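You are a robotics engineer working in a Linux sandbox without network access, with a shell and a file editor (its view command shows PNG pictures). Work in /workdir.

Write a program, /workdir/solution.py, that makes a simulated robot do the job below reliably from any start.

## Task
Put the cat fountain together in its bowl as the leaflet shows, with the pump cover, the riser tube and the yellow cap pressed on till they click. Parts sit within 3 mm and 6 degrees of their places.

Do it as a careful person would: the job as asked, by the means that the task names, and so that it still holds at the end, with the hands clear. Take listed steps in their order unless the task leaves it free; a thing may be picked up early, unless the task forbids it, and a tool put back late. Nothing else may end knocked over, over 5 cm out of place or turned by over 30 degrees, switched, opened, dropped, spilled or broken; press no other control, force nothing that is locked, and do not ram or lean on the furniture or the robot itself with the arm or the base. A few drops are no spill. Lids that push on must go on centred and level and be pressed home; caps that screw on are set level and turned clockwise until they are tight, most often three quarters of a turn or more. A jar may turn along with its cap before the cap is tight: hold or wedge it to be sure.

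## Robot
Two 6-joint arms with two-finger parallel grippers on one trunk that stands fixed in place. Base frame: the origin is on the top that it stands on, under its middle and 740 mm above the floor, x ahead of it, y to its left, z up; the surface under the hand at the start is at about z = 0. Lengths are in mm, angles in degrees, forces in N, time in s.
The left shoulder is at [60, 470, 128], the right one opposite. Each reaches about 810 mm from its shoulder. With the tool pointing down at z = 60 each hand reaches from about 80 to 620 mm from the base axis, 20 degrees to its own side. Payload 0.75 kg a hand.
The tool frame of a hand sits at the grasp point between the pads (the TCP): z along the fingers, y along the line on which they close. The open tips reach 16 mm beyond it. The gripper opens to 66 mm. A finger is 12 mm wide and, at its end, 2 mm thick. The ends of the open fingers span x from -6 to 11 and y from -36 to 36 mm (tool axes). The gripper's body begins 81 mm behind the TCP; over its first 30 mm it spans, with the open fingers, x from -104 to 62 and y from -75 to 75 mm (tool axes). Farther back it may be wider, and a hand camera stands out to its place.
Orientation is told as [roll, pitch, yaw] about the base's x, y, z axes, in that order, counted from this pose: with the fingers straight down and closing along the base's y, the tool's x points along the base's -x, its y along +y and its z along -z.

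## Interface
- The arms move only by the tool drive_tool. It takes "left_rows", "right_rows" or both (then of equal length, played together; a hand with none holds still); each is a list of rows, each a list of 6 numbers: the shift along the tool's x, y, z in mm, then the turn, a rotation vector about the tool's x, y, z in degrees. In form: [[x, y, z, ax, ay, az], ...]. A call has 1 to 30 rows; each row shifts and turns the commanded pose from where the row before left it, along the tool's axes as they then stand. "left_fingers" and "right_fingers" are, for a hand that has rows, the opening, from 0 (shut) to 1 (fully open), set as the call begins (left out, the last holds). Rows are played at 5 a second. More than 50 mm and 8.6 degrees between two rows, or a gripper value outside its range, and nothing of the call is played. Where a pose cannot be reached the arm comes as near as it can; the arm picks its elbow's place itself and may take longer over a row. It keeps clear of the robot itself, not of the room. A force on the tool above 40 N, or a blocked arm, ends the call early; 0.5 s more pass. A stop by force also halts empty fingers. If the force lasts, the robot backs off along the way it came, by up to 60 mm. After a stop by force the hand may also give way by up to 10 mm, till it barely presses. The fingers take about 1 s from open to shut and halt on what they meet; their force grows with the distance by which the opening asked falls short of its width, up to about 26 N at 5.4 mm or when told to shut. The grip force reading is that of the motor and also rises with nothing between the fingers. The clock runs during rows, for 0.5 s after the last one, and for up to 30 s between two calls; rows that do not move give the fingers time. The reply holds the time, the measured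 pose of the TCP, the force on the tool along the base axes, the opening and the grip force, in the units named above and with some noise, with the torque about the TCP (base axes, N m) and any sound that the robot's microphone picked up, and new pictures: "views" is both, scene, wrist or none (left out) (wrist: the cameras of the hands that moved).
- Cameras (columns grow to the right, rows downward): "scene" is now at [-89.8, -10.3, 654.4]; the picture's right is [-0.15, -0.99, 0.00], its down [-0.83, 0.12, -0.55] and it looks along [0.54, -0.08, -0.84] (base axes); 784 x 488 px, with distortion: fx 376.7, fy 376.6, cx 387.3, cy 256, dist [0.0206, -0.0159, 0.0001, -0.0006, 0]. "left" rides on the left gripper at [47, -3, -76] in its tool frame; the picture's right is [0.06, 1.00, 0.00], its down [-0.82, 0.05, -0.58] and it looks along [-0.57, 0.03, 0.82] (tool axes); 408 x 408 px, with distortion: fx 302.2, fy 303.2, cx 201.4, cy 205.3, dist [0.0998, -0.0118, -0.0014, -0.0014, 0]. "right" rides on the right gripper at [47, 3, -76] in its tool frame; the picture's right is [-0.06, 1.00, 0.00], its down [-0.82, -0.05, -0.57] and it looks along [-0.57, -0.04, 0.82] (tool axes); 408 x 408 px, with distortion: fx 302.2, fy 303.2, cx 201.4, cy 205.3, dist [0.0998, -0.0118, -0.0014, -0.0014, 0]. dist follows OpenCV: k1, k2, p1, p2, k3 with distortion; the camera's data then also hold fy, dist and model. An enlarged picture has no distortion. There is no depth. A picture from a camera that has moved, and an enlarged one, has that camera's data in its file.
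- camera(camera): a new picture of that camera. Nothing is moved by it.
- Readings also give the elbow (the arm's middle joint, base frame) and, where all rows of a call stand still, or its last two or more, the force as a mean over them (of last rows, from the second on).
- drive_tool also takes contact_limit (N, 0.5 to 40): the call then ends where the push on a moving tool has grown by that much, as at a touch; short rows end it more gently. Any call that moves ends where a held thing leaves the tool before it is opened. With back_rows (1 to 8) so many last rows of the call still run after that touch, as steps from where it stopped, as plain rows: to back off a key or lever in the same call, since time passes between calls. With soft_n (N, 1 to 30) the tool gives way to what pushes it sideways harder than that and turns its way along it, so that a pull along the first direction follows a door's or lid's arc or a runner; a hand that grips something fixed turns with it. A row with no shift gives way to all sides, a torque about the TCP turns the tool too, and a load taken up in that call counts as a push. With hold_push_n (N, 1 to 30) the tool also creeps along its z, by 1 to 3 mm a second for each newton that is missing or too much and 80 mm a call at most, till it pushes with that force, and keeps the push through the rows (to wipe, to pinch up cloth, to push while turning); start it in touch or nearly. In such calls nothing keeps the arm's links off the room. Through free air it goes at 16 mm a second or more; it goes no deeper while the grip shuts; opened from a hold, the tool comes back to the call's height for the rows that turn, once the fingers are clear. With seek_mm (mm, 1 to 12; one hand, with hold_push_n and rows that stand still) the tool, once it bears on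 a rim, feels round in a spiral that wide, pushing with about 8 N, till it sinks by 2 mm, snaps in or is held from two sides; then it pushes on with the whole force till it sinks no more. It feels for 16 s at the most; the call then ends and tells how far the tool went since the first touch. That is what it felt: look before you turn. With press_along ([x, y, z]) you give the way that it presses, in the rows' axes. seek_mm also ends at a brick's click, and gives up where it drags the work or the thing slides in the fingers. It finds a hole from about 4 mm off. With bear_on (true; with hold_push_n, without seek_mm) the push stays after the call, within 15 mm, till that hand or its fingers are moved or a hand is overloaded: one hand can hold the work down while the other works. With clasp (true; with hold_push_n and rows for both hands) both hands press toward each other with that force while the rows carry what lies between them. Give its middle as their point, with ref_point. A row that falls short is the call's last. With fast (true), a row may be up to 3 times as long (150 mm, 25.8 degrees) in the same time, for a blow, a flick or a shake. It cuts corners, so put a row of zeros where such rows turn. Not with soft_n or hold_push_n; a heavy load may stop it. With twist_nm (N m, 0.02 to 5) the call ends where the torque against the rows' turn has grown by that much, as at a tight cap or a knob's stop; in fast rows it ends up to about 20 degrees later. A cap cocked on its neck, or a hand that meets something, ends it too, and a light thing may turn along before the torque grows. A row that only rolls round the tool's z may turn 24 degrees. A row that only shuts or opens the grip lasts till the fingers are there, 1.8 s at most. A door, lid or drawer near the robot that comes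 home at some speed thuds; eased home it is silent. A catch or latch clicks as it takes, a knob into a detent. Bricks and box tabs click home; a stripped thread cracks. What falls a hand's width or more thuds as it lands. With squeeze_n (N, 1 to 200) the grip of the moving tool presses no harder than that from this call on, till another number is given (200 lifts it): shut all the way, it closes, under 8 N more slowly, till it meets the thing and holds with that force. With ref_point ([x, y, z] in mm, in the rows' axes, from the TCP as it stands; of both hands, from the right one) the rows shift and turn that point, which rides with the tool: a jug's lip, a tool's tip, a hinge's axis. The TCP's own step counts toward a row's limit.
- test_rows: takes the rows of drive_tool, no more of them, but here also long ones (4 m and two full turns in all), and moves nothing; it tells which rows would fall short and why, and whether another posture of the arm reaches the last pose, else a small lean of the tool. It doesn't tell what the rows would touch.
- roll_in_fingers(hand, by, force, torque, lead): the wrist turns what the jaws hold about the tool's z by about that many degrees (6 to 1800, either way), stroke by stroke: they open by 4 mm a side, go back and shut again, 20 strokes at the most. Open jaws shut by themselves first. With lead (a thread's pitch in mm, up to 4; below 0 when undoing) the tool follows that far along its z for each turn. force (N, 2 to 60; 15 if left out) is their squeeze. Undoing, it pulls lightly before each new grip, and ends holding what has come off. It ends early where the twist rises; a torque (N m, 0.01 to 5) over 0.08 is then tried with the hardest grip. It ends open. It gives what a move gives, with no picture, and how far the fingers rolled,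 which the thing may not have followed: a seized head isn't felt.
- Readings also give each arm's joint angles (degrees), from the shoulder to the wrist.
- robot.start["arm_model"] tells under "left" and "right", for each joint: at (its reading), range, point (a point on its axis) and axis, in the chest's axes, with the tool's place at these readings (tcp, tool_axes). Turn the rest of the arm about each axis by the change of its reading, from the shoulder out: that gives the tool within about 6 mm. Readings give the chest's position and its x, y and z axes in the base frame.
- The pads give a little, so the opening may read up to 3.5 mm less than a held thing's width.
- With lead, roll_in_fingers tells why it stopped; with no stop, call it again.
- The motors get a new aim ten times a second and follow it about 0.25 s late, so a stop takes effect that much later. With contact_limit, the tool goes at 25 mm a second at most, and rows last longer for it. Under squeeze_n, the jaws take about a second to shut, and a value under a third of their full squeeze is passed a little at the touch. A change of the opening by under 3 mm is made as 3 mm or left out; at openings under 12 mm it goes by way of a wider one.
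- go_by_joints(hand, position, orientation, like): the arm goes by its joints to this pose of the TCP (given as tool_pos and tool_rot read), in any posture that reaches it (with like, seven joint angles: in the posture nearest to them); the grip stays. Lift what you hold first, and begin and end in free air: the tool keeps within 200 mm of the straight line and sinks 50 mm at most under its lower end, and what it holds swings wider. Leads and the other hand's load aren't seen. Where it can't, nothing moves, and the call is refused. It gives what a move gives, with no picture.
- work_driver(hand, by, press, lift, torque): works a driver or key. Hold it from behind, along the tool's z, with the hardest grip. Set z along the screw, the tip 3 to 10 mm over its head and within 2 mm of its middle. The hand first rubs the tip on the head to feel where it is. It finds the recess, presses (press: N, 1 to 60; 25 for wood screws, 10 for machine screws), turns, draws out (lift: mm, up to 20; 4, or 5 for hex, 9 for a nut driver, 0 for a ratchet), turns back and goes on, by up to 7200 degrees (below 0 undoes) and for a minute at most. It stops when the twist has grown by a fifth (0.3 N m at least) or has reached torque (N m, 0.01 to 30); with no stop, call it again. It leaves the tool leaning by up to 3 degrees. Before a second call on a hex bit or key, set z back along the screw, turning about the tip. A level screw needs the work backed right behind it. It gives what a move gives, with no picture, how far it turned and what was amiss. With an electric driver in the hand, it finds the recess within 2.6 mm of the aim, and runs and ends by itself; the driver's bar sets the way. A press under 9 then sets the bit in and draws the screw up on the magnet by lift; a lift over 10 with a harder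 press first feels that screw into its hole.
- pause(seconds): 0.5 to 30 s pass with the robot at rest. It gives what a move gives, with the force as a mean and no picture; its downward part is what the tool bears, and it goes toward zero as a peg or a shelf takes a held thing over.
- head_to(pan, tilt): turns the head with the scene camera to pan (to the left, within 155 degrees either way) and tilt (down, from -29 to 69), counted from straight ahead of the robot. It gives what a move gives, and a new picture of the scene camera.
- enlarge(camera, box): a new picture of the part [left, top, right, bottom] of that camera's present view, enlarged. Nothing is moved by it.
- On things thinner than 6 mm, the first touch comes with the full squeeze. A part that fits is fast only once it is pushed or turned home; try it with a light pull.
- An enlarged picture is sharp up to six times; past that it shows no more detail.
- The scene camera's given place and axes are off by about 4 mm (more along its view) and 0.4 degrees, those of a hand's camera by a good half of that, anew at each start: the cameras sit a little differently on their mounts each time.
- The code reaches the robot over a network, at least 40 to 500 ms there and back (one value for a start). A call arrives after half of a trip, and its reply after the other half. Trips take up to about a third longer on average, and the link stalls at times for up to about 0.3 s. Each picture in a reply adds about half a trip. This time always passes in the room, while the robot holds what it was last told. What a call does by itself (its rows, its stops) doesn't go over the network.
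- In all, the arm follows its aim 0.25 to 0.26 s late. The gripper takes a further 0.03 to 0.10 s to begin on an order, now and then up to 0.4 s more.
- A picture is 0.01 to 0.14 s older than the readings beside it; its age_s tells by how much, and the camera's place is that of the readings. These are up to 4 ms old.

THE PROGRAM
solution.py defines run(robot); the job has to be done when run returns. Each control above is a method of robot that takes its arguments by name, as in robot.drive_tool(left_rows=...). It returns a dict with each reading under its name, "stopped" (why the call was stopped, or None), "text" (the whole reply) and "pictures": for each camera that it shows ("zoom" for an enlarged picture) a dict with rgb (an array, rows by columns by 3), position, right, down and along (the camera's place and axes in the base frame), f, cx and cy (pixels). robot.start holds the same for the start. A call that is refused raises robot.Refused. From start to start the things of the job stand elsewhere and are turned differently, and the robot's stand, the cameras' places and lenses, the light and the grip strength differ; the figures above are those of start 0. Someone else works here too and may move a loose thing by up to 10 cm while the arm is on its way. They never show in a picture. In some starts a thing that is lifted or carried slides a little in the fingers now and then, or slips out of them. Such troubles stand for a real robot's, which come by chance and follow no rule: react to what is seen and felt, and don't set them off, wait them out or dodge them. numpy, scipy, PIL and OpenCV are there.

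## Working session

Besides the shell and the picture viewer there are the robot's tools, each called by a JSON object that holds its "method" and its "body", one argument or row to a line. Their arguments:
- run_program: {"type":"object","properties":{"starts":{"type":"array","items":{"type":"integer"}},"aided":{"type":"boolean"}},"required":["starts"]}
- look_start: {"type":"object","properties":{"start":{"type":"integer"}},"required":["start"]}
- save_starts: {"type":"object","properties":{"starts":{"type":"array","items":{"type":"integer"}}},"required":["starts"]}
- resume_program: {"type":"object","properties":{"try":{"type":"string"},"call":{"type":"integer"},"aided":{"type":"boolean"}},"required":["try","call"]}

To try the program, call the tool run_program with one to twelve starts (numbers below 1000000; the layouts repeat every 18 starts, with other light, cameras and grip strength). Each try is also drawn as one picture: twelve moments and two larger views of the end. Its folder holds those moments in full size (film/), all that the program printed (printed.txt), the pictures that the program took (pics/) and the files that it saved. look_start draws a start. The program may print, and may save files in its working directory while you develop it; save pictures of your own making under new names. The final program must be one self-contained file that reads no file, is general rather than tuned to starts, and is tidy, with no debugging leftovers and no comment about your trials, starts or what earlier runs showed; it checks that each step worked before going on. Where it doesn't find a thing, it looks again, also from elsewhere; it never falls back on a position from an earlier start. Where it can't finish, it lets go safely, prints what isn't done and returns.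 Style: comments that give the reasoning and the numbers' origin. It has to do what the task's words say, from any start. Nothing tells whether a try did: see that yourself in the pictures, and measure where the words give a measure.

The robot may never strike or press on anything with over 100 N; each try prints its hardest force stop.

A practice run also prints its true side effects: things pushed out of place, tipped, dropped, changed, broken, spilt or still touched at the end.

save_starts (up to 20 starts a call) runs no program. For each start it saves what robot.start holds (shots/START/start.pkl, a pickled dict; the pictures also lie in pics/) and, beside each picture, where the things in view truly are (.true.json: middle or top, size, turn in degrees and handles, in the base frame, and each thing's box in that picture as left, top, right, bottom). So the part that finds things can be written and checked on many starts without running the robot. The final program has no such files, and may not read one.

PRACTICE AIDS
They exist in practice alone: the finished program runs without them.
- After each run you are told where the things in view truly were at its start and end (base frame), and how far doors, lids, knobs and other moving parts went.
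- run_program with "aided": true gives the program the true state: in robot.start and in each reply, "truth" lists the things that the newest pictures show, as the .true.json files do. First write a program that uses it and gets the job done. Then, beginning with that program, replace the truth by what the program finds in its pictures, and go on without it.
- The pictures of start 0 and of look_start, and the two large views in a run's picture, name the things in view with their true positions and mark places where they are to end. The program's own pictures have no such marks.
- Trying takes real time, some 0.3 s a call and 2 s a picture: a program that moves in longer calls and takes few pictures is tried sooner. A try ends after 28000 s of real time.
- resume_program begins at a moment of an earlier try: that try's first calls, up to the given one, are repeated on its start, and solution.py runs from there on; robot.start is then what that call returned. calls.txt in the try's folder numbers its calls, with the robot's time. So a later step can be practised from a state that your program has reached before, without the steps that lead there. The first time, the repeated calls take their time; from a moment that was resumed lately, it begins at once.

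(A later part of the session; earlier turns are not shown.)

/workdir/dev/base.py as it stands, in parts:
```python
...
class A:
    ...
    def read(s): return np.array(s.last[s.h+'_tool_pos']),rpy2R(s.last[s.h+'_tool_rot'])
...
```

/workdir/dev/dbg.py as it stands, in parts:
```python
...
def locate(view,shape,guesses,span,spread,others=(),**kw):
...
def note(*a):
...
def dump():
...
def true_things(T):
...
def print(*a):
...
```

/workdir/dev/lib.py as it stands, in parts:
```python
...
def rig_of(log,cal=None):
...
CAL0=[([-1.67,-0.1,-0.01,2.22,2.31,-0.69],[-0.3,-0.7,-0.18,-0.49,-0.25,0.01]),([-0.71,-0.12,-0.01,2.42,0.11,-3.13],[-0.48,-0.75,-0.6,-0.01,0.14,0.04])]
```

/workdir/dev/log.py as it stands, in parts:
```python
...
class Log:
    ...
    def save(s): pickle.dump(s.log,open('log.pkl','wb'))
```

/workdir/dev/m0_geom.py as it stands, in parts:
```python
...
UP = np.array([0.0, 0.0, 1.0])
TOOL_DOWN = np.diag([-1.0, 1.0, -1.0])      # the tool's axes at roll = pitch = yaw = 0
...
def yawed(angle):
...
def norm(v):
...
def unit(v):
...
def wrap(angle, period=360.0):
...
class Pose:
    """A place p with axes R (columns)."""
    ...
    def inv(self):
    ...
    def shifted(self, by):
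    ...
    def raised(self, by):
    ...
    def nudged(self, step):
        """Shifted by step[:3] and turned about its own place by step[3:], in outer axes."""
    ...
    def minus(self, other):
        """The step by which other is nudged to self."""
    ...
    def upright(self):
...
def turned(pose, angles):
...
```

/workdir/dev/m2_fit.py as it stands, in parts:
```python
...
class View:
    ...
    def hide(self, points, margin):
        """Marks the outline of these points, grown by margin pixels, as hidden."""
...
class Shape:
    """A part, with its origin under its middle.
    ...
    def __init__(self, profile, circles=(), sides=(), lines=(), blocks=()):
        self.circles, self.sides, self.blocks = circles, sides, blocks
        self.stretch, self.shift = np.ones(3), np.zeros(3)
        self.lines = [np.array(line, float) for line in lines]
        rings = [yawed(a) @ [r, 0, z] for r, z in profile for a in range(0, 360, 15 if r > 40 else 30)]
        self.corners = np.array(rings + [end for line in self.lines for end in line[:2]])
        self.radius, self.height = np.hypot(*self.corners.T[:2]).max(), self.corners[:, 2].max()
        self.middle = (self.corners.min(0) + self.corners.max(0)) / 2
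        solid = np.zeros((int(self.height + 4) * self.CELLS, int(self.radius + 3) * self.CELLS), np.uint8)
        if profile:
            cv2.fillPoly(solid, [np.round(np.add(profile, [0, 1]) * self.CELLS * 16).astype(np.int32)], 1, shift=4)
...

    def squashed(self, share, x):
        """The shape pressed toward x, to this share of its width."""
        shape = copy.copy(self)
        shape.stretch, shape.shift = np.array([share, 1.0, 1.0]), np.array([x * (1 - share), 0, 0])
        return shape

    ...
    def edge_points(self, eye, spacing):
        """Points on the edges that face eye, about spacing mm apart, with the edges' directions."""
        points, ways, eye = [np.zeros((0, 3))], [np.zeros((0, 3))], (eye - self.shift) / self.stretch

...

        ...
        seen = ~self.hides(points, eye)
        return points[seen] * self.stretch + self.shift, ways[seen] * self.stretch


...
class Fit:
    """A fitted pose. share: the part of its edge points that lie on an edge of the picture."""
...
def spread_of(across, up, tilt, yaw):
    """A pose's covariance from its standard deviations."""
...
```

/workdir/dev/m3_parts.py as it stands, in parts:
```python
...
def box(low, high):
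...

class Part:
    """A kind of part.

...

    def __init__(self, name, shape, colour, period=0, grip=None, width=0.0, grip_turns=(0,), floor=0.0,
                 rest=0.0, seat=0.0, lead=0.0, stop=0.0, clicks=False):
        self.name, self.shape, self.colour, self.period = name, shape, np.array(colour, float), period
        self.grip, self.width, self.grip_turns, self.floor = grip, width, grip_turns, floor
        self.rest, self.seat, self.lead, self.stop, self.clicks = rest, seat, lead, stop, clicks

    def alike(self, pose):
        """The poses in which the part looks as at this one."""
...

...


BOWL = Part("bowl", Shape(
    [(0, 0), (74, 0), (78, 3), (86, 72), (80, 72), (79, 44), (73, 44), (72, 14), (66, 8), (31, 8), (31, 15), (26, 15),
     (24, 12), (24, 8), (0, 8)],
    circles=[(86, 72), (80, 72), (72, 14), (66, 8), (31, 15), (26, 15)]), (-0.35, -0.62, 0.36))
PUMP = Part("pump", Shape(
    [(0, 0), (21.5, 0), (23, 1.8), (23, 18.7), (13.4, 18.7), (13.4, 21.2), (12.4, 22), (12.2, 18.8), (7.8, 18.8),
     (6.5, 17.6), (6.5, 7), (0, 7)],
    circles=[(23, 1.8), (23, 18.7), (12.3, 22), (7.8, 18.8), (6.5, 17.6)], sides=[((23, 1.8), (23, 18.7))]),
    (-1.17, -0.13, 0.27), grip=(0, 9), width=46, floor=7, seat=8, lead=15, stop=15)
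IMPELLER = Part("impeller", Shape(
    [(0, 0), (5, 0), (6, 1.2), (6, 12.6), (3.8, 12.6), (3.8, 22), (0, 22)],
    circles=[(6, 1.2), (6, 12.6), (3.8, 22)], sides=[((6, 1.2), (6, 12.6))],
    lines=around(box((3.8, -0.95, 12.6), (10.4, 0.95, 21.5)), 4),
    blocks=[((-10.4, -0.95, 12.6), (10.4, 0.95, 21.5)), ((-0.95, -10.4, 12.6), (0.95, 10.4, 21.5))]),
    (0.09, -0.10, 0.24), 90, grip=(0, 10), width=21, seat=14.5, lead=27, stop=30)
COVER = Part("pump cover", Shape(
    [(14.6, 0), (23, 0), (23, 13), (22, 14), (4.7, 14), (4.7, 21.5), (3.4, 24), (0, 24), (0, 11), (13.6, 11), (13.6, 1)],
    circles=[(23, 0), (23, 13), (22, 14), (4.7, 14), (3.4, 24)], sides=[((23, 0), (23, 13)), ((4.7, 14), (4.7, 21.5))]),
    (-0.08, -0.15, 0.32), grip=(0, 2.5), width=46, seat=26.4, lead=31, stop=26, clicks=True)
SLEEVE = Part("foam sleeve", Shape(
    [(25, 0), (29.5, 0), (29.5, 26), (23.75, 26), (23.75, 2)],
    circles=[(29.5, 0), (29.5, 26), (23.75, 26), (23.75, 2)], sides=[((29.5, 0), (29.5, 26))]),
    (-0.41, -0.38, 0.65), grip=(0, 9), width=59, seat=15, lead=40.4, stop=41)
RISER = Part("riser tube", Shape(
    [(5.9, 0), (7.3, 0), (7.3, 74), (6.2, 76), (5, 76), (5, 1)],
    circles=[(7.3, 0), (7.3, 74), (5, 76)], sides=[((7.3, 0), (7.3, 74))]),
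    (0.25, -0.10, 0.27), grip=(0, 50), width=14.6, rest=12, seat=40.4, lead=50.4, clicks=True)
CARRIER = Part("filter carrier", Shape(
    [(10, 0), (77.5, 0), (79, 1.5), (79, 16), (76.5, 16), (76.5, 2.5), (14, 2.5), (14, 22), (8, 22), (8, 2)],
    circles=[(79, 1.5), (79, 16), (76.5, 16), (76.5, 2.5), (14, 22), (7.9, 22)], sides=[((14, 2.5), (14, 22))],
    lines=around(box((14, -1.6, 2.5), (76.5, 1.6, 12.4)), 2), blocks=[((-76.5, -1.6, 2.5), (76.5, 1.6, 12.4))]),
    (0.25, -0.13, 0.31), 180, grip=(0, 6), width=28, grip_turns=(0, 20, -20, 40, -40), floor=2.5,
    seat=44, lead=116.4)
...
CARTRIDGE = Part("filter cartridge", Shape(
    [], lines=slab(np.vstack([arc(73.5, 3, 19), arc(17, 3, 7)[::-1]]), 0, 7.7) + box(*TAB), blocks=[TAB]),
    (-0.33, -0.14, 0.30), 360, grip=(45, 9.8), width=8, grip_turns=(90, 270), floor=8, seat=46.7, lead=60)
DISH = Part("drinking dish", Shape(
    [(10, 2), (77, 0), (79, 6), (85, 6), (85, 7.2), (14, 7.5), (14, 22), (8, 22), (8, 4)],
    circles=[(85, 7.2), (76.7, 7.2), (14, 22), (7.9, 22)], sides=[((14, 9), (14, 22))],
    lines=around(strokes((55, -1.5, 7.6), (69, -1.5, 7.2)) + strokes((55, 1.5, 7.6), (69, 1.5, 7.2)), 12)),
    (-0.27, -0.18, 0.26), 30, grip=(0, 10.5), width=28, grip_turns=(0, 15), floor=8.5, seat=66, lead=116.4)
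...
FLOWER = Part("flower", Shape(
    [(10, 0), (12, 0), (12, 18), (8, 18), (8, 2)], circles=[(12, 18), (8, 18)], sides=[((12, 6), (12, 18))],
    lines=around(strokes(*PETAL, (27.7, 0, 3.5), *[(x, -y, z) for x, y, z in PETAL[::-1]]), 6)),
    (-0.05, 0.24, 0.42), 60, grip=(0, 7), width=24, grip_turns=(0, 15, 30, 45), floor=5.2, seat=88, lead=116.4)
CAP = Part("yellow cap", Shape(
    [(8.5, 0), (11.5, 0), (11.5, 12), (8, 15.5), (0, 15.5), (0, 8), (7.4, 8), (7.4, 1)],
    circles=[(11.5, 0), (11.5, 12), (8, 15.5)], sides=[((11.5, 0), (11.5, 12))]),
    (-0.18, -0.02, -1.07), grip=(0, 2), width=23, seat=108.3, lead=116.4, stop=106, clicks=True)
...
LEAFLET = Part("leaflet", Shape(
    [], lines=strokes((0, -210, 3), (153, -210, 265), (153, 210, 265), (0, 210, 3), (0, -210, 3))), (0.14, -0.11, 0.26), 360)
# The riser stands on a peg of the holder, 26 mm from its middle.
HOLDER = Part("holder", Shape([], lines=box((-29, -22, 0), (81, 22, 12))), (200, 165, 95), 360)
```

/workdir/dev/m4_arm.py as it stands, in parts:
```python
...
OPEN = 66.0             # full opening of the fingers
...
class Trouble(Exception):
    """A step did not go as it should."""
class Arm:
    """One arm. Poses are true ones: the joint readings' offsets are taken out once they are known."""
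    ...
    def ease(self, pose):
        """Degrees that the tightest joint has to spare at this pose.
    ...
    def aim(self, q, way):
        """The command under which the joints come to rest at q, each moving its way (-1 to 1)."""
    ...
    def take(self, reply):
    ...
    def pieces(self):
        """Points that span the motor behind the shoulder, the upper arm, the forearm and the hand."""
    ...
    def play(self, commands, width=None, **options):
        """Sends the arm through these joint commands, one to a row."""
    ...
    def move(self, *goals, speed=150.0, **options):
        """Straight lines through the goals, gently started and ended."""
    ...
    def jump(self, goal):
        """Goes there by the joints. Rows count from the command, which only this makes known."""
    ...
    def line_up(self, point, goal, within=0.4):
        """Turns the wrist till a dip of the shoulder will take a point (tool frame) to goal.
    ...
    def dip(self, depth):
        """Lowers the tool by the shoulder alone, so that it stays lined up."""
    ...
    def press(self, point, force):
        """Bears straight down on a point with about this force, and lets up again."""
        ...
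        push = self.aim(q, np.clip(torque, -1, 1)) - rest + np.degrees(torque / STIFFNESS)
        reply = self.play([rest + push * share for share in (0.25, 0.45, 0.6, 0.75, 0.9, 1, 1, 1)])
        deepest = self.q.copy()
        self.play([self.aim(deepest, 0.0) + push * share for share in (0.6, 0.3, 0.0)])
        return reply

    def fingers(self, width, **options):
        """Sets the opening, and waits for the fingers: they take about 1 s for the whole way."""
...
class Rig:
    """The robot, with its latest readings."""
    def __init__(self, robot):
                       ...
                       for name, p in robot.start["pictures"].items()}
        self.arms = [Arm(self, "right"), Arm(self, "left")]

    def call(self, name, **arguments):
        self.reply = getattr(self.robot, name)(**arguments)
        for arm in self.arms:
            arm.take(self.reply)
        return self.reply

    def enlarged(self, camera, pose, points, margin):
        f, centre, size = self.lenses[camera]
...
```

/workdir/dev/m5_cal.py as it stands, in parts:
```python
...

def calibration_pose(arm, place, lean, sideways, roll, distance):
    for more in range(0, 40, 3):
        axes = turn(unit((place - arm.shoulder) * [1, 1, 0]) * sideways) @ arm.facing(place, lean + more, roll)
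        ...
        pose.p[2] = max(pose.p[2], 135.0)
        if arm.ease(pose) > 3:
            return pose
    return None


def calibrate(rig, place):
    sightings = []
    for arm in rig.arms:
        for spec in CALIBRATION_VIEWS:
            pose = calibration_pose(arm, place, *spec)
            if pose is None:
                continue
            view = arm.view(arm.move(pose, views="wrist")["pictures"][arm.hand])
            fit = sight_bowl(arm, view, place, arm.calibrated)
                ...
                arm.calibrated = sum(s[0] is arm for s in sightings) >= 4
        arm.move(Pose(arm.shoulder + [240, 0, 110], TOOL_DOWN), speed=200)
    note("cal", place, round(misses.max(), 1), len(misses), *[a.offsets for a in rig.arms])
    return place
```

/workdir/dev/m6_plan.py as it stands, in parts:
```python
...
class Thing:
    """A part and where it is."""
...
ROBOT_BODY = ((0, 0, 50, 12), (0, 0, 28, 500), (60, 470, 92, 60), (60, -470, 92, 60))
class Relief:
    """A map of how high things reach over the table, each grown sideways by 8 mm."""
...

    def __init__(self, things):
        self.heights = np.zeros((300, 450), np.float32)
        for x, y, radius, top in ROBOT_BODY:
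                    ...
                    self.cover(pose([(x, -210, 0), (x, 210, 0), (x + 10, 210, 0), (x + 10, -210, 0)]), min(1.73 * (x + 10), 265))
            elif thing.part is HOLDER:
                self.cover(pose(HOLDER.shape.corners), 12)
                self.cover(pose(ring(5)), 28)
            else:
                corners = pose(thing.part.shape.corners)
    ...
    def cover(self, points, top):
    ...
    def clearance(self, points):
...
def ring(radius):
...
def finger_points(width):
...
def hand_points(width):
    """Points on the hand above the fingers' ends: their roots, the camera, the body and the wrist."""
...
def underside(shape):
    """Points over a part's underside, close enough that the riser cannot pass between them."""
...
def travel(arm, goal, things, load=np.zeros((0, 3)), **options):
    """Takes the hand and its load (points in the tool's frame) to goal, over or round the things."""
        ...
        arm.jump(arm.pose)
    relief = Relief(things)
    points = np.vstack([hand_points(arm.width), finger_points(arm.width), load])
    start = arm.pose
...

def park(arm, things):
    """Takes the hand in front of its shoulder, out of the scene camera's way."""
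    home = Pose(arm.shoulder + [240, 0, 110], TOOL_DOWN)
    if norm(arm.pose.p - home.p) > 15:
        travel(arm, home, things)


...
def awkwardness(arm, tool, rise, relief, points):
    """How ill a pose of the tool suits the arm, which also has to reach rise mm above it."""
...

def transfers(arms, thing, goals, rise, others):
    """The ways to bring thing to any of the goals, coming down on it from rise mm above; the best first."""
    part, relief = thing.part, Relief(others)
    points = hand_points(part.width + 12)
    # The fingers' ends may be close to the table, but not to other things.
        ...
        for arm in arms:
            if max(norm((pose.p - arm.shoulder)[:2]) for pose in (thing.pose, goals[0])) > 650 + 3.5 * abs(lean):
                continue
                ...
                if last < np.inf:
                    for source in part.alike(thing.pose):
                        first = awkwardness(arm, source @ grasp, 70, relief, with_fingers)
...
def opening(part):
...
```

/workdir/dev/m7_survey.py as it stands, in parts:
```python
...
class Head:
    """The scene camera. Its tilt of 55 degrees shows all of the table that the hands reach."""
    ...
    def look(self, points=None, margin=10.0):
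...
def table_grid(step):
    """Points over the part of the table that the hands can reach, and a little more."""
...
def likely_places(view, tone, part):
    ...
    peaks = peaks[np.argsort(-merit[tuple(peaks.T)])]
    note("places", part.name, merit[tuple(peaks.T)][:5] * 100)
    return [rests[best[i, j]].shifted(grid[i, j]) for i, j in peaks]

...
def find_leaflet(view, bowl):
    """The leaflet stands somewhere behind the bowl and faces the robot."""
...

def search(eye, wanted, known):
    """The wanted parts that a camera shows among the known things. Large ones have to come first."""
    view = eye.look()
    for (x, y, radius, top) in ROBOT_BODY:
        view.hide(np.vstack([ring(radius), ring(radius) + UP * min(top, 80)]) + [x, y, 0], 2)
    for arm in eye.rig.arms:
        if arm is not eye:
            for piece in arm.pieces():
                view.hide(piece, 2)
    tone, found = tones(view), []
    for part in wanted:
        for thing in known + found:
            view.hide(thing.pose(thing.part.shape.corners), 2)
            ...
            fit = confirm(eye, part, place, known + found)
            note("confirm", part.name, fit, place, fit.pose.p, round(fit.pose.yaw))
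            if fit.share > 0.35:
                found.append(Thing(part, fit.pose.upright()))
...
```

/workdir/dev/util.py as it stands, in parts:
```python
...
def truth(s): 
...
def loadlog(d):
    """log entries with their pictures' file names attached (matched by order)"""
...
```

```bash
cd /workdir/dev; cp m8_job.py m8_old.txt; python3 - <<'E'
def sub(f,*pairs):
    s=open(f).read()
    for a,b in pairs:
        assert a in s,(f,a)
        s=s.replace(a,b)
    open(f,'w').write(s)
sub('m2_fit.py',
('self.stretch, self.shift = np.ones(3), np.zeros(3)','self.stretch = np.ones(3)'),
('''    def squashed(self, share, x):
        """The shape pressed toward x, to this share of its width."""
        shape = copy.copy(self)
        shape.stretch, shape.shift = np.array([share, 1.0, 1.0]), np.array([x * (1 - share), 0, 0])
''','''    def squashed(self, share):
        """The shape pressed together along y, to this share of its width."""
        shape = copy.copy(self)
        shape.stretch = np.array([1.0, share, 1.0])
'''),
('(eye - self.shift) / self.stretch','eye / self.stretch'),('* self.stretch + self.shift','* self.stretch'))
sub('m3_parts.py',
('''# The riser stands on a peg of the holder, 26 mm from its middle.
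HOLDER = Part("holder", Shape([], lines=box((-29, -22, 0), (81, 22, 12))), (200, 165, 95), 360)
''','''# The bowl's rim alone, which stays in sight whatever is in the bowl.
RIM = Shape([], circles=[(86, 72), (80, 72)], lines=[])
'''),
('''RIM = Shape([], circles=[(86, 72), (80, 72)], lines=[])''','''RIM = Shape([(0, 0), (74, 0), (86, 72), (0, 71)], circles=[(86, 72), (80, 72)])'''))
sub('dbg.py',("NAMES={","HOLDER=Part('holder',Shape([],lines=box((-29,-22,0),(81,22,12))),(0,0,0),360)\nNAMES={"))
sub('m4_arm.py',
('''        self.arms = [Arm(self, "right"), Arm(self, "left")]
''','''        self.arms = [Arm(self, "right"), Arm(self, "left")]
        self.snaps = 0          # how many clicks the microphone has picked up
'''),
('''            arm.take(self.reply)
''','''            arm.take(self.reply)
        self.snaps += "snap" in str(self.reply.get("heard"))
        if self.reply.get("heard"): note("heard", self.reply["heard"])
'''),
('''        reply = self.play([rest + push * share for share in (0.25, 0.45, 0.6, 0.75, 0.9, 1, 1, 1)])
        deepest = self.q.copy()
        self.play([self.aim(deepest, 0.0) + push * share for share in (0.6, 0.3, 0.0)])
        return reply
''','''        reply = self.play([rest + push * share for share in (0.25, 0.45, 0.6, 0.75, 0.9, 1, 1, 1)])
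        note("press", force, np.array(reply[self.hand + "_mean force"]))
        self.play([self.aim(self.q, 0.0) + push * share for share in (0.6, 0.3, 0.0)])
'''))
sub('m6_plan.py',
('''            elif thing.part is HOLDER:
                self.cover(pose(HOLDER.shape.corners), 12)
                self.cover(pose(ring(5)), 28)
''',''),
('''    def __init__(self, things):
        self.heights = np.zeros((300, 450), np.float32)''','''    def __init__(self, things, least=0.0):
        self.heights = np.full((300, 450), least, np.float32)'''),
('''    relief = Relief(things)
    points = np.vstack([hand_points(arm.width)''','''    # Someone may have moved a low part, so all of the table counts as 28 mm high, as the holder's peg is.
    relief = Relief(things, 28.0)
    points = np.vstack([hand_points(arm.width)'''),
('''def park(arm, things):
    """Takes the hand in front of its shoulder, out of the scene camera's way."""
    home = Pose(arm.shoulder + [240, 0, 110], TOOL_DOWN)
    if norm(arm.pose.p - home.p) > 15:
        travel(arm, home, things)
''','''def home(arm):
    """In front of its shoulder the hand is out of the scene camera's way."""
    return Pose(arm.shoulder + [240, 0, 110], TOOL_DOWN)


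def park(arm, things):
    if norm(arm.pose.p - home(arm).p) > 30:
        travel(arm, home(arm), things)
'''),
('''def transfers(arms, thing, goals, rise, others):
    """The ways to bring thing to any of the goals, coming down on it from rise mm above; the best first."""
    part, relief = thing.part, Relief(others)
''','''def transfers(arms, part, sources, goals, rise, relief):
    """The ways to bring the part from any source to any goal, coming down from rise mm above; the best first."""
'''),
('for pose in (thing.pose, goals[0]))','for pose in (sources[0], goals[0]))'),
('for source in part.alike(thing.pose):','for source in sources:'))
sub('m5_cal.py',
('''def calibration_pose(arm, place, lean, sideways, roll, distance):
    for more''','''def viewpoint(arm, place, relief, lean, sideways, roll, distance):
    """A pose from which the hand's camera looks at place, leaning more where the arm needs it."""
    for more'''),
('''        if arm.ease(pose) > 3:
''','''        if arm.ease(pose) > 3 and relief.clearance(pose(hand_points(OPEN))) > 35:
'''),
('''def calibrate(rig, place):
    sightings = []
''','''def calibrate(rig, place, things):
    """Calibrates both arms on the bowl, which stands near place. Returns its true place."""
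    sightings, relief = [], Relief(things)
'''),
('calibration_pose(arm, place, *spec)','viewpoint(arm, place, relief, *spec)'),
('arm.view(arm.move(pose, views="wrist")["pictures"][arm.hand])','arm.view(travel(arm, pose, things, views="wrist")["pictures"][arm.hand])'),
('''        arm.move(Pose(arm.shoulder + [240, 0, 110], TOOL_DOWN), speed=200)
''','''        park(arm, things)
        if not arm.calibrated or np.sort(misses)[-2] > 1.5:
            raise Trouble(f"the {arm.hand} hand's pictures of the bowl do not agree")
'''))
sub('m7_survey.py',
('''def search(eye, wanted, known):''','''def hide_robot(view, arms):
    for x, y, radius, top in ROBOT_BODY:
        # Above 80 mm the trunk leans back, out of the pictures.
        view.hide(np.vstack([ring(radius), ring(radius) + UP * min(top, 80)]) + [x, y, 0], 2)
    for arm in arms:
        for piece in arm.pieces():
            view.hide(piece, 2)


def search(eye, wanted, known):'''),
('''    for (x, y, radius, top) in ROBOT_BODY:
        view.hide(np.vstack([ring(radius), ring(radius) + UP * min(top, 80)]) + [x, y, 0], 2)
    for arm in eye.rig.arms:
        if arm is not eye:
            for piece in arm.pieces():
                view.hide(piece, 2)
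''','''    hide_robot(view, [arm for arm in eye.rig.arms if arm is not eye])
'''),
(''' Large ones have to come first."""''','''"""'''),
('''    for part in wanted:
''','''    # A large part has room for a small one of its colour, so the large ones are taken out first.
    for part in sorted(wanted, key=lambda part: -part.shape.radius):
'''),
('''    note("places", part.name, merit[tuple(peaks.T)][:5] * 100)
''',''),
('note("confirm", part.name, fit, place, fit.pose.p, round(fit.pose.yaw))','note("confirm", part.name, fit, fit.pose.p, round(fit.pose.yaw))'),
('fit.share > 0.35','fit.share > 0.4'))
E
mv m5_cal.py m6b; mv m6_plan.py m5_plan.py; mv m6b m6_cal.py
cat > m8_job.py <<'E'
# ----------------------------------------------------------------------------
# The job
# ----------------------------------------------------------------------------

# The leaflet's order, and for each part the one in the fountain by which it is lined up.
STEPS = [(PUMP, BOWL), (IMPELLER, PUMP), (COVER, PUMP), (SLEEVE, COVER), (RISER, COVER), (CARRIER, RISER),
         (CARTRIDGE, CARRIER), (CARTRIDGE, CARRIER), (DISH, RISER), (FLOWER, RISER), (CAP, RISER)]
CLEAR, PLAUSIBLE = 0.5, 0.33        # shares of a right fit are 0.45 to 0.9, those of a wrong one up to 0.3


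def measure(arm, shape, pose, spread, span, steps, others=()):
    """Fits a shape near pose to a close picture of the arm's camera.

    steps: lists of nudges to the pose to start from; a list is tried only if those before it fit badly.
    """
    view = arm.look(pose(shape.corners), span + 8)
    best = Fit(pose)
    for nudges in steps:
        fit = locate(view, shape, [pose.nudged(np.array(nudge, float)) for nudge in nudges], span, spread,
                     [other.solid for other in others], level=False)
        if fit.share > best.share + 0.03:
            best = fit
        if best.share > CLEAR:
            break
    return best


def nudges(way, shifts, yaws=(0,), tilts=((0, 0, 0),)):
    return [np.r_[way * shift, np.add(tilt, UP * yaw)] for shift in shifts for yaw in yaws for tilt in tilts]


def yaws_of(part, most):
    """Turns of up to most degrees, in steps that move the part's rim by about 3 mm."""
    step = 170 / part.shape.radius
    count = int(min(most, part.period / 2) / step + 0.5)
    return np.arange(-count, count + 1) * step


def leaning(angle):
    return [(0, 0, 0)] + list(ring(angle)[::3])


class Job:
    def __init__(self, robot):
        self.rig = Rig(robot)
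        self.head = Head(self.rig)
        self.loose = []         # things on the table
        self.built = []         # the bowl, and the parts that are in it
        self.holder = None      # where the riser stands on its holder
        self.arm = None         # the arm at work
        self.held = None        # the thing in its fingers, in the tool's frame

    @property
    def things(self):
        return self.loose + self.built

    @property
    def steps_left(self):
        return STEPS[max(len(self.built) - 1, 0):]

    def last(self, part):
        return [thing for thing in self.built if thing.part is part][-1]

    def lying(self, part):
        return [thing for thing in self.loose if thing.part is part]

    def park(self):
        for arm in self.rig.arms:
            park(arm, self.things)

    def go(self, arm, goal):
        """Takes this arm to goal with what it holds, after the other has made way."""
        if self.arm not in (None, arm):
            park(self.arm, self.things)
        self.arm = arm
        load = self.held.pose(underside(self.held.part.shape)) if self.held else np.zeros((0, 3))
        travel(arm, goal, self.things, load)
        arm.jump(goal)

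    # Looking

    def prepare(self):
        """Finds the things, and calibrates the arms and the scene camera on the bowl."""
        for arm in self.rig.arms:
            arm.jump(home(arm))
        self.head.error = np.zeros(3)
        self.loose = search(self.head, [BOWL] + [part for part, _ in STEPS], [])
        if not self.lying(BOWL) or not self.lying(LEAFLET):
            raise Trouble("the bowl and the leaflet are not in sight")
        bowl = self.lying(BOWL)[0]
        before = self.rim_near(bowl.pose, 8, spread_of(5, 3, 0.3, 0.01))
        place = calibrate(self.rig, bowl.pose.p * [1, 1, 0], self.things)
        if norm(self.rim_near(before, 8).p - before.p) > 1.5:
            raise Trouble("the bowl was moved during the calibration")
        self.head.error = place - before.p
        self.head.rim_tilt = before.R
        for thing in self.loose:
            thing.pose = thing.pose.shifted(self.head.error)
        self.loose.remove(bowl)
        self.built = [Thing(BOWL, Pose(place))]
        self.holder = next((thing.pose.p for thing in self.lying(RISER)), None)

    def rim_near(self, pose, span, spread=spread_of(5, 0.1, 0.05, 0.01)):
        """The bowl's pose by its rim, as the scene camera sees it."""
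        view = self.head.look(pose(RIM.corners), span + 80)
        hide_robot(view, self.rig.arms)
        if self.held:
            view.hide((self.arm.pose @ self.held.pose)(self.held.part.shape.corners), 4)
        fit = locate(view, RIM, [pose], span, spread)
        note("rim", fit, pose)
        if fit.share < 0.25:
            raise Trouble("the bowl is not where it was")
        return fit.pose

    def bowl_shift(self, span):
        """How far the bowl stands from where it is taken to be."""
        pose = Pose(self.head.bowl_place if False else self.built[0].pose.p, self.head.rim_tilt)
        return (self.rim_near(pose, span).p - pose.p) * [1, 1, 0]

    def survey(self):
        """Finds the bowl and the loose parts afresh."""
        self.park()
        shift = self.bowl_shift(130)
        if norm(shift) > 3:
            for thing in self.built:
                thing.pose = thing.pose.shifted(shift)
        leaflet = find_leaflet(self.head.look(), self.built[0]) or self.lying(LEAFLET)
        self.loose = leaflet + search(self.head, [part for part, _ in self.steps_left], self.built + leaflet)

    def look_around(self, part):
        """Seeks a part with the hands' cameras: first behind the bowl, where the scene camera cannot see."""
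        bowl = self.built[0].pose.p
        spots = [(bowl + [130, 0, 0], arm) for arm in self.rig.arms]
        spots += [(arm.shoulder * [1, 1, 0] + yawed(arm.side * azimuth) @ [radius, 0, 0], arm) for arm in self.rig.arms
                  for radius, azimuth in ((480, 0), (480, 35), (450, 75), (250, 60), (250, 0))]
        for spot, arm in spots:
            pose = viewpoint(arm, spot, Relief(self.things), -5, 0, 0, 300)
            if pose is not None:
                self.go(arm, pose)
                self.loose += search(arm, [part], self.things)
                if self.lying(part):
                    return
        raise Trouble(f"the {part.name} is nowhere to be seen")

    # Planning

    def seats(self, part, under):
        """The poses that are right for the part, which is lined up by the thing under."""
        place = np.r_[under.pose([0, 0, under.part.shape.height])[:2], under.pose.p[2] + part.seat - under.part.seat]
        if part is CARTRIDGE:
            # Half a millimetre out from the rib leaves it the same play all round.
            sides = [Pose(place, yawed(under.pose.yaw + angle)) @ Pose([0.6, 0, 0]) for angle in (90, 270)]
            taken = [thing.pose.yaw for thing in self.built if thing.part is CARTRIDGE]
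            return [side for side in sides if all(abs(wrap(side.yaw - yaw)) > 90 for yaw in taken)]
        if part in (DISH, FLOWER):
            # As on the leaflet, the slots are in line with the rib and the petals with the slots.
            yaw = self.last(CARRIER if part is DISH else DISH).pose.yaw
            return turned(Pose(place), yaw + np.arange(0, 360, 30))
        return turned(Pose(place), range(0, 360, 15))

    def rise(self, part):
        """How far above its seat a part has to come in: over the rim, or over the riser."""
        top = max(thing.pose.p[2] + thing.part.shape.height for thing in self.built)
        return max(part.lead + 20, top + 14) - part.seat

    def relief_without(self, thing):
        return Relief([other for other in self.things if other is not thing])

    def plan(self, thing, sources, goals, rise):
        plans = transfers(self.rig.arms, thing.part, sources, goals, rise, self.relief_without(thing))
        return next(filter(allowed, plans[:60]), None)

    def bare_spots(self, thing, near):
        """Places on the table with room for the thing and the fingers, the nearest first."""
        relief, room = self.relief_without(thing), thing.part.shape.radius + 22
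        spots = table_grid(20.0).reshape(-1, 3)
        disc = np.vstack([ring(radius) for radius in np.arange(room, 0, -12)])
        bare = (relief.under(spots[:, None] + disc).max(1) == 0) & (spots[:, 0] > 100) & (np.abs(spots[:, 1]) < 620 - room)
        if self.holder is not None:
            # The holder is as pale as the table and may be turned any way: it reaches 84 mm from the riser.
            bare &= np.linalg.norm((spots - self.holder)[:, :2], axis=1) > 84 + room
        chosen = []
        for spot in sorted(spots[bare], key=lambda spot: norm(spot - near)):
            if len(chosen) < 10 and all(norm(spot - other) > 55 for other in chosen):
                chosen.append(spot)
        return chosen

    def relay(self, thing, seats):
        """The first half of the best way to the seat by a stop on the table, and the cost of all of it."""
        part, relief, options = thing.part, self.relief_without(thing), []
        for spot in self.bare_spots(thing, np.array([220.0, 0, 0])):
            stops = [pose @ Pose(-part.shape.middle * [1, 1, 0]) for pose in turned(Pose(spot), range(0, 360, 15))]
            costs = {}
            for plan in transfers(self.rig.arms, part, stops, seats, self.rise(part), relief):
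                costs.setdefault(plan.source, plan.cost)
            goals = [stop for stop in costs if costs[stop] < min(costs.values()) + 6]
            if goals:
                goals += [pose for stop in goals for pose in part.alike(stop)[1:]]
                first = self.plan(thing, part.alike(thing.pose), goals[:48], 50)
                if first:
                    options.append((first.cost + min(costs.values()), first))
        return min(options, key=lambda option: option[0], default=(np.inf, None))

    # Handling

    def sight(self, plan, part, under):
        """Measures the thing under the part's seat, from where the hand will be with the part."""
        arm = plan.arm
        if norm(self.bowl_shift(8)) > 3:
            raise Trouble("the bowl is not where it was")
        self.go(arm, (plan.goal @ plan.grasp).raised(part.lead - part.seat + 20))
        way = unit(under.pose.p - (arm.pose @ arm.mount).p)
        fit = measure(arm, under.part.shape, under.pose, spread_of(3, 2, 0.7, 2 if under.part.period else 0.01), 5,
                      [nudges(way, (-2.5, 0, 2.5), yaws_of(under.part, most)) for most in (2, 40)],
                      [thing for thing in self.built if thing is not under])
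        note("sight", under.part.name, fit, under.pose)
        if fit.share < PLAUSIBLE:
            raise Trouble(f"the {under.part.name} is not where it was")
        if under.part is not BOWL:
            under.pose = fit.pose
        return min(self.seats(part, Thing(under.part, fit.pose)), key=lambda seat: abs(wrap(seat.yaw - plan.goal.yaw)))

    def pick(self, plan, thing):
        """Takes the thing and lifts it."""
        arm, part, pose = plan.arm, thing.part, plan.source
        clear = part.shape.height - part.grip[1] + 12
        self.go(arm, (pose @ plan.grasp).raised(clear + 35))
        for span, height in ((14, clear), (4, 0)):
            way = unit(pose.p - (arm.pose @ arm.mount).p)
            steps = [nudges(way, (-4, 0, 4), yaws_of(part, 6)), nudges(way, (-12, -8, 0, 8, 12), yaws_of(part, 25))]
            fit = measure(arm, part.shape, pose, spread_of(5, 4, 0.7, 4 if part.period else 0.01), span,
                          steps if height else [nudges(way, (0,))], self.built)
            note("pick", part.name, fit, pose)
            if fit.share < PLAUSIBLE:
                raise Trouble(f"the {part.name} is not where it was")
            pose = thing.pose = fit.pose.upright() if fit.pose.tilt < 3 else fit.pose
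            tool = pose @ plan.grasp
            if height:
                arm.move(tool.raised(height), speed=80, width=opening(part))
        arm.move(tool.raised(4), speed=40)
        arm.line_up(np.zeros(3), tool.p, within=0.8)
        arm.dip(arm.pose.p[2] - tool.p[2])
        arm.fingers(0, squeeze_n=part.squeeze)
        note("grip", arm.pose.minus(tool)[:3], arm.width, part.width)
        self.loose.remove(thing)
        # The pads give a little, and foam gives more.
        if not -(12 if part is SLEEVE else 4) < arm.width - part.width < 3:
            raise Trouble(f"the fingers missed the {part.name}")
        self.held = Thing(part, arm.pose.inv() @ pose)
        self.held.pose.p[1] -= self.held.pose([part.grip[0], 0, part.grip[1]])[1]
        arm.move(arm.pose.raised(25), speed=50)
        self.check_hold()

    def check_hold(self):
        """Measures how the part sits in the fingers: it may have slid or turned in them."""
        arm, part = self.arm, self.held.part
        pose = arm.pose @ self.held.pose
        shape = part.shape.squashed(min(1.0, (arm.width + 0.5) / part.width)) if part is SLEEVE else part.shape
        tilts = [arm.pose.R[:, 1] * angle for angle in (0, -5, 5, -10, 10, -16, 16)]
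        fit = measure(arm, shape, pose, spread_of(2, 3, 2, 2 if part.period else 0.01), 4,
                      [nudges(-UP, (0, 3, 6, -3)), nudges(-UP, (0, 4, 8, 12, -4), yaws_of(part, 8), tilts)])
        note("hold", part.name, fit, pose)
        if fit.share < 0.3:
            raise Trouble(f"the {part.name} does not sit in the fingers")
        self.held.pose = arm.pose.inv() @ fit.pose

    def let_go(self):
        """Opens the fingers, only a little at first for the sake of what is beside them, and rises."""
        arm = self.arm
        self.held = None
        if not arm.command_known:
            arm.jump(arm.pose)
        arm.fingers(min(arm.width + 11, OPEN), squeeze_n=FULL_SQUEEZE)
        arm.move(arm.pose.raised(35), speed=50)
        arm.fingers(OPEN)

    def set_down(self, pose):
        """Puts the held part on the table."""
        arm, thing = self.arm, Thing(self.held.part, pose)
        self.go(arm, (pose @ self.held.pose.inv()).raised(40))
        self.check_hold()
        arm.move((pose @ self.held.pose.inv()).raised(-1.5), speed=30)
        self.loose.append(thing)
        self.let_go()
        return thing

    def lower(self, seat):
        """Lines the held part up and lowers it toward its seat. Tells whether it went in."""
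        arm, part, held = self.arm, self.held.part, self.held.pose
        tool, lead = seat @ held.inv(), part.lead - part.seat
        if min(arm.ease(tool), arm.ease(tool.raised(lead + 5))) < -3:
            raise Trouble(f"the {part.name} sits too badly in the fingers")

        def height():
            return (arm.pose @ held).p[2] - seat.p[2]

        point = np.array([part.grip[0], 0, 0])
        if part is SLEEVE:
            # Even the lightest grip makes the foam too oval for the cover, so it is let go just above that.
            arm.move(tool.raised(lead + 1.5), speed=30)
            miss = arm.line_up(held(point), np.r_[seat.p[:2], (arm.pose @ held).p[2]])
            note("lined up", round(miss, 1), (arm.pose @ held).minus(seat.raised(lead)))
            return True
        arm.move(tool.raised(lead + 5), speed=30)
        miss = arm.line_up(held(point), seat(point + UP * lead))
        arm.dip(height() - lead + 3)
        note("lined up", round(miss, 1), (arm.pose @ held).minus(seat.raised(lead)))
        # Where the fingertips would meet something first, the part falls the last few millimetres.
        tips = tool(finger_points(part.width))[:, 2].min() - (seat.p[2] - part.seat)
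        end = max(-2.0, part.stop + 1 - tips)
        # The first 10 mm show whether it is in, at under 10 N if it is not.
        for stage in [lead - 10, end] if lead - 10 > end + 5 else [end]:
            arm.move(tool.raised(stage), speed=25)
            note("down", round(stage, 1), (arm.pose @ held).minus(seat), arm.force)
            if height() > max(stage, 0) + 4.5:
                return False
        return True

    def click(self, snaps):
        """Presses the held part ever harder, till one more click is heard."""
        for force in (10, 17, 24, 30, 35):
            if self.rig.snaps == snaps:
                self.arm.press(self.arm.pose(self.held.pose.p), force)
        return self.rig.snaps > snaps

    def insert(self, seat):
        arm, part = self.arm, self.held.part
        self.go(arm, (seat @ self.held.pose.inv()).raised(self.rise(part)))
        if norm(self.bowl_shift(8)) > 3:
            raise Trouble("the bowl is not where it was")
        snaps = self.rig.snaps
        for _ in range(4):
            arm.move((seat @ self.held.pose.inv()).raised(part.lead - part.seat + 20), speed=60)
            arm.jump(arm.pose)
            self.check_hold()
            if self.lower(seat) and (not part.clicks or self.click(snaps)):
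                return self.let_go()
        raise Trouble(f"the {part.name} does not go in")

    def inspect(self, part, seat):
        """The pose in which the part has come to rest."""
        steps = [nudges(UP, (0,)), nudges(UP, (0, 4, 8, 13), yaws_of(part, 8), leaning(10))]
        fit = measure(self.arm, part.shape, seat, spread_of(2, 1.5, 2, 3 if part.period else 0.01), 4, steps, self.built)
        note("inspect", part.name, fit, seat)
        if fit.share < PLAUSIBLE:
            raise Trouble(f"the {part.name} is not to be seen in its place")
        return fit.pose

    def add(self, part, under):
        """Fetches the part and fits it."""
        if not self.lying(part):
            self.look_around(part)
        seats = self.seats(part, self.last(under))
        options = [(self.plan(thing, part.alike(thing.pose), seats, self.rise(part)), thing) for thing in self.lying(part)]
        # Of two cartridges the more awkward one goes first, while it has the choice of sides.
        plan, thing = max(options, key=lambda option: option[0].cost if option[0] else -1)
        if plan is None or plan.cost > 35:
            cost, first = self.relay(thing, seats)
            note("RELAY", part.name, plan and round(plan.cost), cost)
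            if first and (plan is None or cost + 15 < plan.cost):
                self.pick(first, thing)
                thing = self.set_down(first.goal)
                plan = self.plan(thing, part.alike(thing.pose), seats, self.rise(part))
        if plan is None:
            raise Trouble(f"no hand can bring the {part.name} to its place")
        note("PLAN", part.name, plan.arm.hand, round(plan.cost), round(180 - plan.grasp.tilt))
        seat = self.sight(plan, part, self.last(under))
        for _ in range(3):
            self.pick(plan, thing)
            self.insert(seat)
            thing = Thing(part, self.inspect(part, seat))
            off = thing.pose.minus(seat)
            if norm(off[:2]) < 3 and abs(off[2]) < 3 and thing.pose.tilt < 5:
                return self.built.append(thing)
            print("not seated", part.name, off)
            self.loose.append(thing)
            plan.source = thing.pose
        raise Trouble(f"the {part.name} does not stay in its place")

    def free_hand(self):
        """Puts down what the hand still holds, and opens it."""
        arm = self.arm
        if arm is None or arm.width > OPEN - 3:
            return
        if self.held and arm.width > self.held.part.width - 12 and arm.width > 4:
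            thing = Thing(self.held.part, arm.pose @ self.held.pose)
            grasp = self.held.pose.inv()
            relief, points = self.relief_without(thing), hand_points(OPEN)
            for spot in self.bare_spots(thing, (arm.shoulder + 0.6 * (thing.pose.p - arm.shoulder)) * [1, 1, 0]):
                poses = [pose @ Pose(-thing.part.shape.middle * [1, 1, 0]) for pose in turned(Pose(spot), range(0, 360, 15))]
                cost, pose = min(((awkwardness(arm, pose @ grasp, 50, relief, points), pose) for pose in poses), key=lambda c: c[0])
                if cost < np.inf:
                    self.set_down(pose)
                    return
        self.let_go()


def run(robot):
    job = Job(robot)
    troubles = 0
    while job.steps_left and troubles < 6:
        try:
            if not job.built:
                job.prepare()
            elif troubles:
                job.free_hand()
                job.survey()
            job.add(*job.steps_left[0])
            troubles = 0
        except (Trouble, robot.Refused) as trouble:
            print(f"Trouble: {trouble}")
            troubles += 1
    try:
        job.free_hand()
        job.park()
    except (Trouble, robot.Refused) as trouble:
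        print(f"Trouble: {trouble}")
    if job.steps_left:
        print("Not fitted:", ", ".join(part.name for part, _ in job.steps_left))
    else:
        print("The fountain is put together.")
E
python3 - <<'E'
def sub(f,*pairs):
    s=open(f).read()
    for a,b in pairs:
        assert a in s,(f,a)
        s=s.replace(a,b)
    open(f,'w').write(s)
sub('m8_job.py',('self.head.bowl_place if False else ',''))
sub('m3_parts.py',('stop=0.0, clicks=False):','stop=0.0, clicks=False, squeeze=FULL_SQUEEZE):'),('        self.rest, self.seat,','        self.squeeze = squeeze\n        self.rest, self.seat,'),('lead=40.4, stop=41)','lead=40.4, squeeze=1.1)'),('class Part:','FULL_SQUEEZE = 200        # this squeeze_n lifts the limit on the grip\n\n\nclass Part:'))
E
cat > e20.py <<'E'
_run=run
def run(robot):
    robot=ROBOT[0]=Log(robot)
    try: _run(robot)
    finally: robot.save(); dump()
E
cat > tplan.py <<'E'
from lib import *
import lib,time
exec(open('dbg.py').read().split('_print=print')[0]); lib.note=lambda *a:None
log=loadlog('009_start0'); rig=rig_of(log,CAL0); lib.allowed=lambda p:True
for s in range(18):
    job=Job.__new__(Job); job.rig=rig; T=true_things(truth(s))
    job.built=[t for t in T if t.part is BOWL]; job.loose=[t for t in T if t.part not in (BOWL,HOLDER)]; row=[]; t0=time.time(); job.holder=job.lying(RISER)[0].pose.p
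    for part,under in STEPS:
        seats=job.seats(part,job.last(under))
        plan,t=max([(job.plan(t,part.alike(t.pose),seats,job.rise(part)),t) for t in job.lying(part)],key=lambda o:o[0].cost if o[0] else -1)
        row.append('  ---  ' if plan is None else '%s%2d c%-2d'%(plan.arm.hand[0],round(180-plan.grasp.tilt),plan.cost))
        if plan is None or plan.cost>35:
            c,f=job.relay(t,seats); row[-1]+='(%.0f %s)'%(c,f and f.goal.p[:2])
        job.loose.remove(t); job.built.append(Thing(part,plan.goal if plan else seats[0]))
    print('%2d'%s,' '.join(row),round(time.time()-t0))
E
./mk.sh e20.py; time python3 tplan.py
```

```text
 0 r 0 c0  r 0 c1  r 0 c0  r 0 c0  l30 c15 l30 c18 l25 c20 r 5 c12 r 0 c0  r 0 c0  r 0 c0  1
 1 r 0 c1  r 0 c1  r 0 c0  l 5 c5  l10 c5  l10 c8  l10 c13 r 0 c10 r 5 c4  r 5 c3  l10 c6  1
 2 r 0 c0  r 0 c1  r 0 c0  l 5 c3  l10 c5  l10 c7  l 5 c9  r 0 c3  r 0 c0  r 0 c0  l10 c5  1
 3 r 0 c0  r 0 c2  r 0 c0  l15 c16 l20 c12 l20 c15 l15 c20 r 5 c4  r 0 c0  r 0 c0  r 0 c2  1
 4 r 0 c0  l10 c7  r 0 c0  r 0 c0  l15 c8  l15 c11 l15 c15 r 0 c11 r 0 c0  r 0 c0  l15 c9  1
 5 r 0 c0  l25 c32 r 0 c0  r 0 c0  r30 c17 r25 c20 r 5 c5    ---  (8 [216.95 -10.1 ]) r 0 c0  r 0 c2  l40 c26 2
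 6 r 0 c0  l10 c9  r 0 c0  r 0 c0  l15 c8  l15 c10 l15 c13 r 0 c8  r 0 c0  r 0 c0  l15 c13 1
 7 r 0 c0  l15 c17 r 0 c0  l 0 c1  l 0 c0  l 0 c1  r 0 c10 l 5 c5  r 0 c2  r 0 c2  l 0 c0  1
 8 l10 c8  l10 c5  r10 c7  l 5 c6  l10 c7  l10 c9  r 0 c15 l15 c14 r15 c10 r15 c13 l10 c10 1
 9 r 0 c0  l10 c11 r 0 c0  r 5 c7  l15 c9  l15 c12 l10 c13 r 5 c4  r 0 c0  r 0 c6  l15 c10 1
10 r 0 c0  r 0 c0  r 0 c0  r 0 c0  l25 c13 l25 c16 l25 c21 r 5 c5  r 0 c0  r 0 c0  l25 c18 1
11 r 0 c0  r 0 c2  r 0 c0  l20 c27 r10 c8  r30 c18 l25 c30 r 5 c4  r 0 c0  r 0 c0  l30 c23 1
12 r 0 c0  r 0 c2  r 0 c0  l20 c24 l30 c16 l30 c17 l25 c24 r 5 c6  r 0 c0  r 0 c0  l30 c21 1
13 r 0 c0    ---  (1 [180. -40.]) r 0 c0  r 0 c0  r20 c14 r15 c10 l35 c30 r 0 c3  r 0 c0  r 0 c0  l40 c29 2
14 r10 c9  l15 c13 r10 c6  r 5 c9  l20 c10 l20 c13 l15 c19 r25 c25 r15 c10 r15 c10 l20 c12 1
15 r 0 c0    ---  (1 [140. -60.]) r 0 c0    ---  (1 [120. -60.]) r 5 c5  r25 c19 r 5 c4    ---  (16 [  81.75 -120.  ]) r 0 c0  r 0 c0  r 0 c2  4
16 r 0 c0  r 0 c6  r 0 c0  r 0 c1  l35 c20 l30 c22 l30 c29 r 0 c9  r 0 c0  r 0 c0  r 0 c1  1
17 r 0 c0  r 0 c0  r 0 c0  l25 c30 l30 c20 r30 c21 l30 c27 r 0 c4  r 0 c0  r 0 c0  r10 c9  1
real	0m24.075s
user	0m24.060s
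sys	0m0.095s
```

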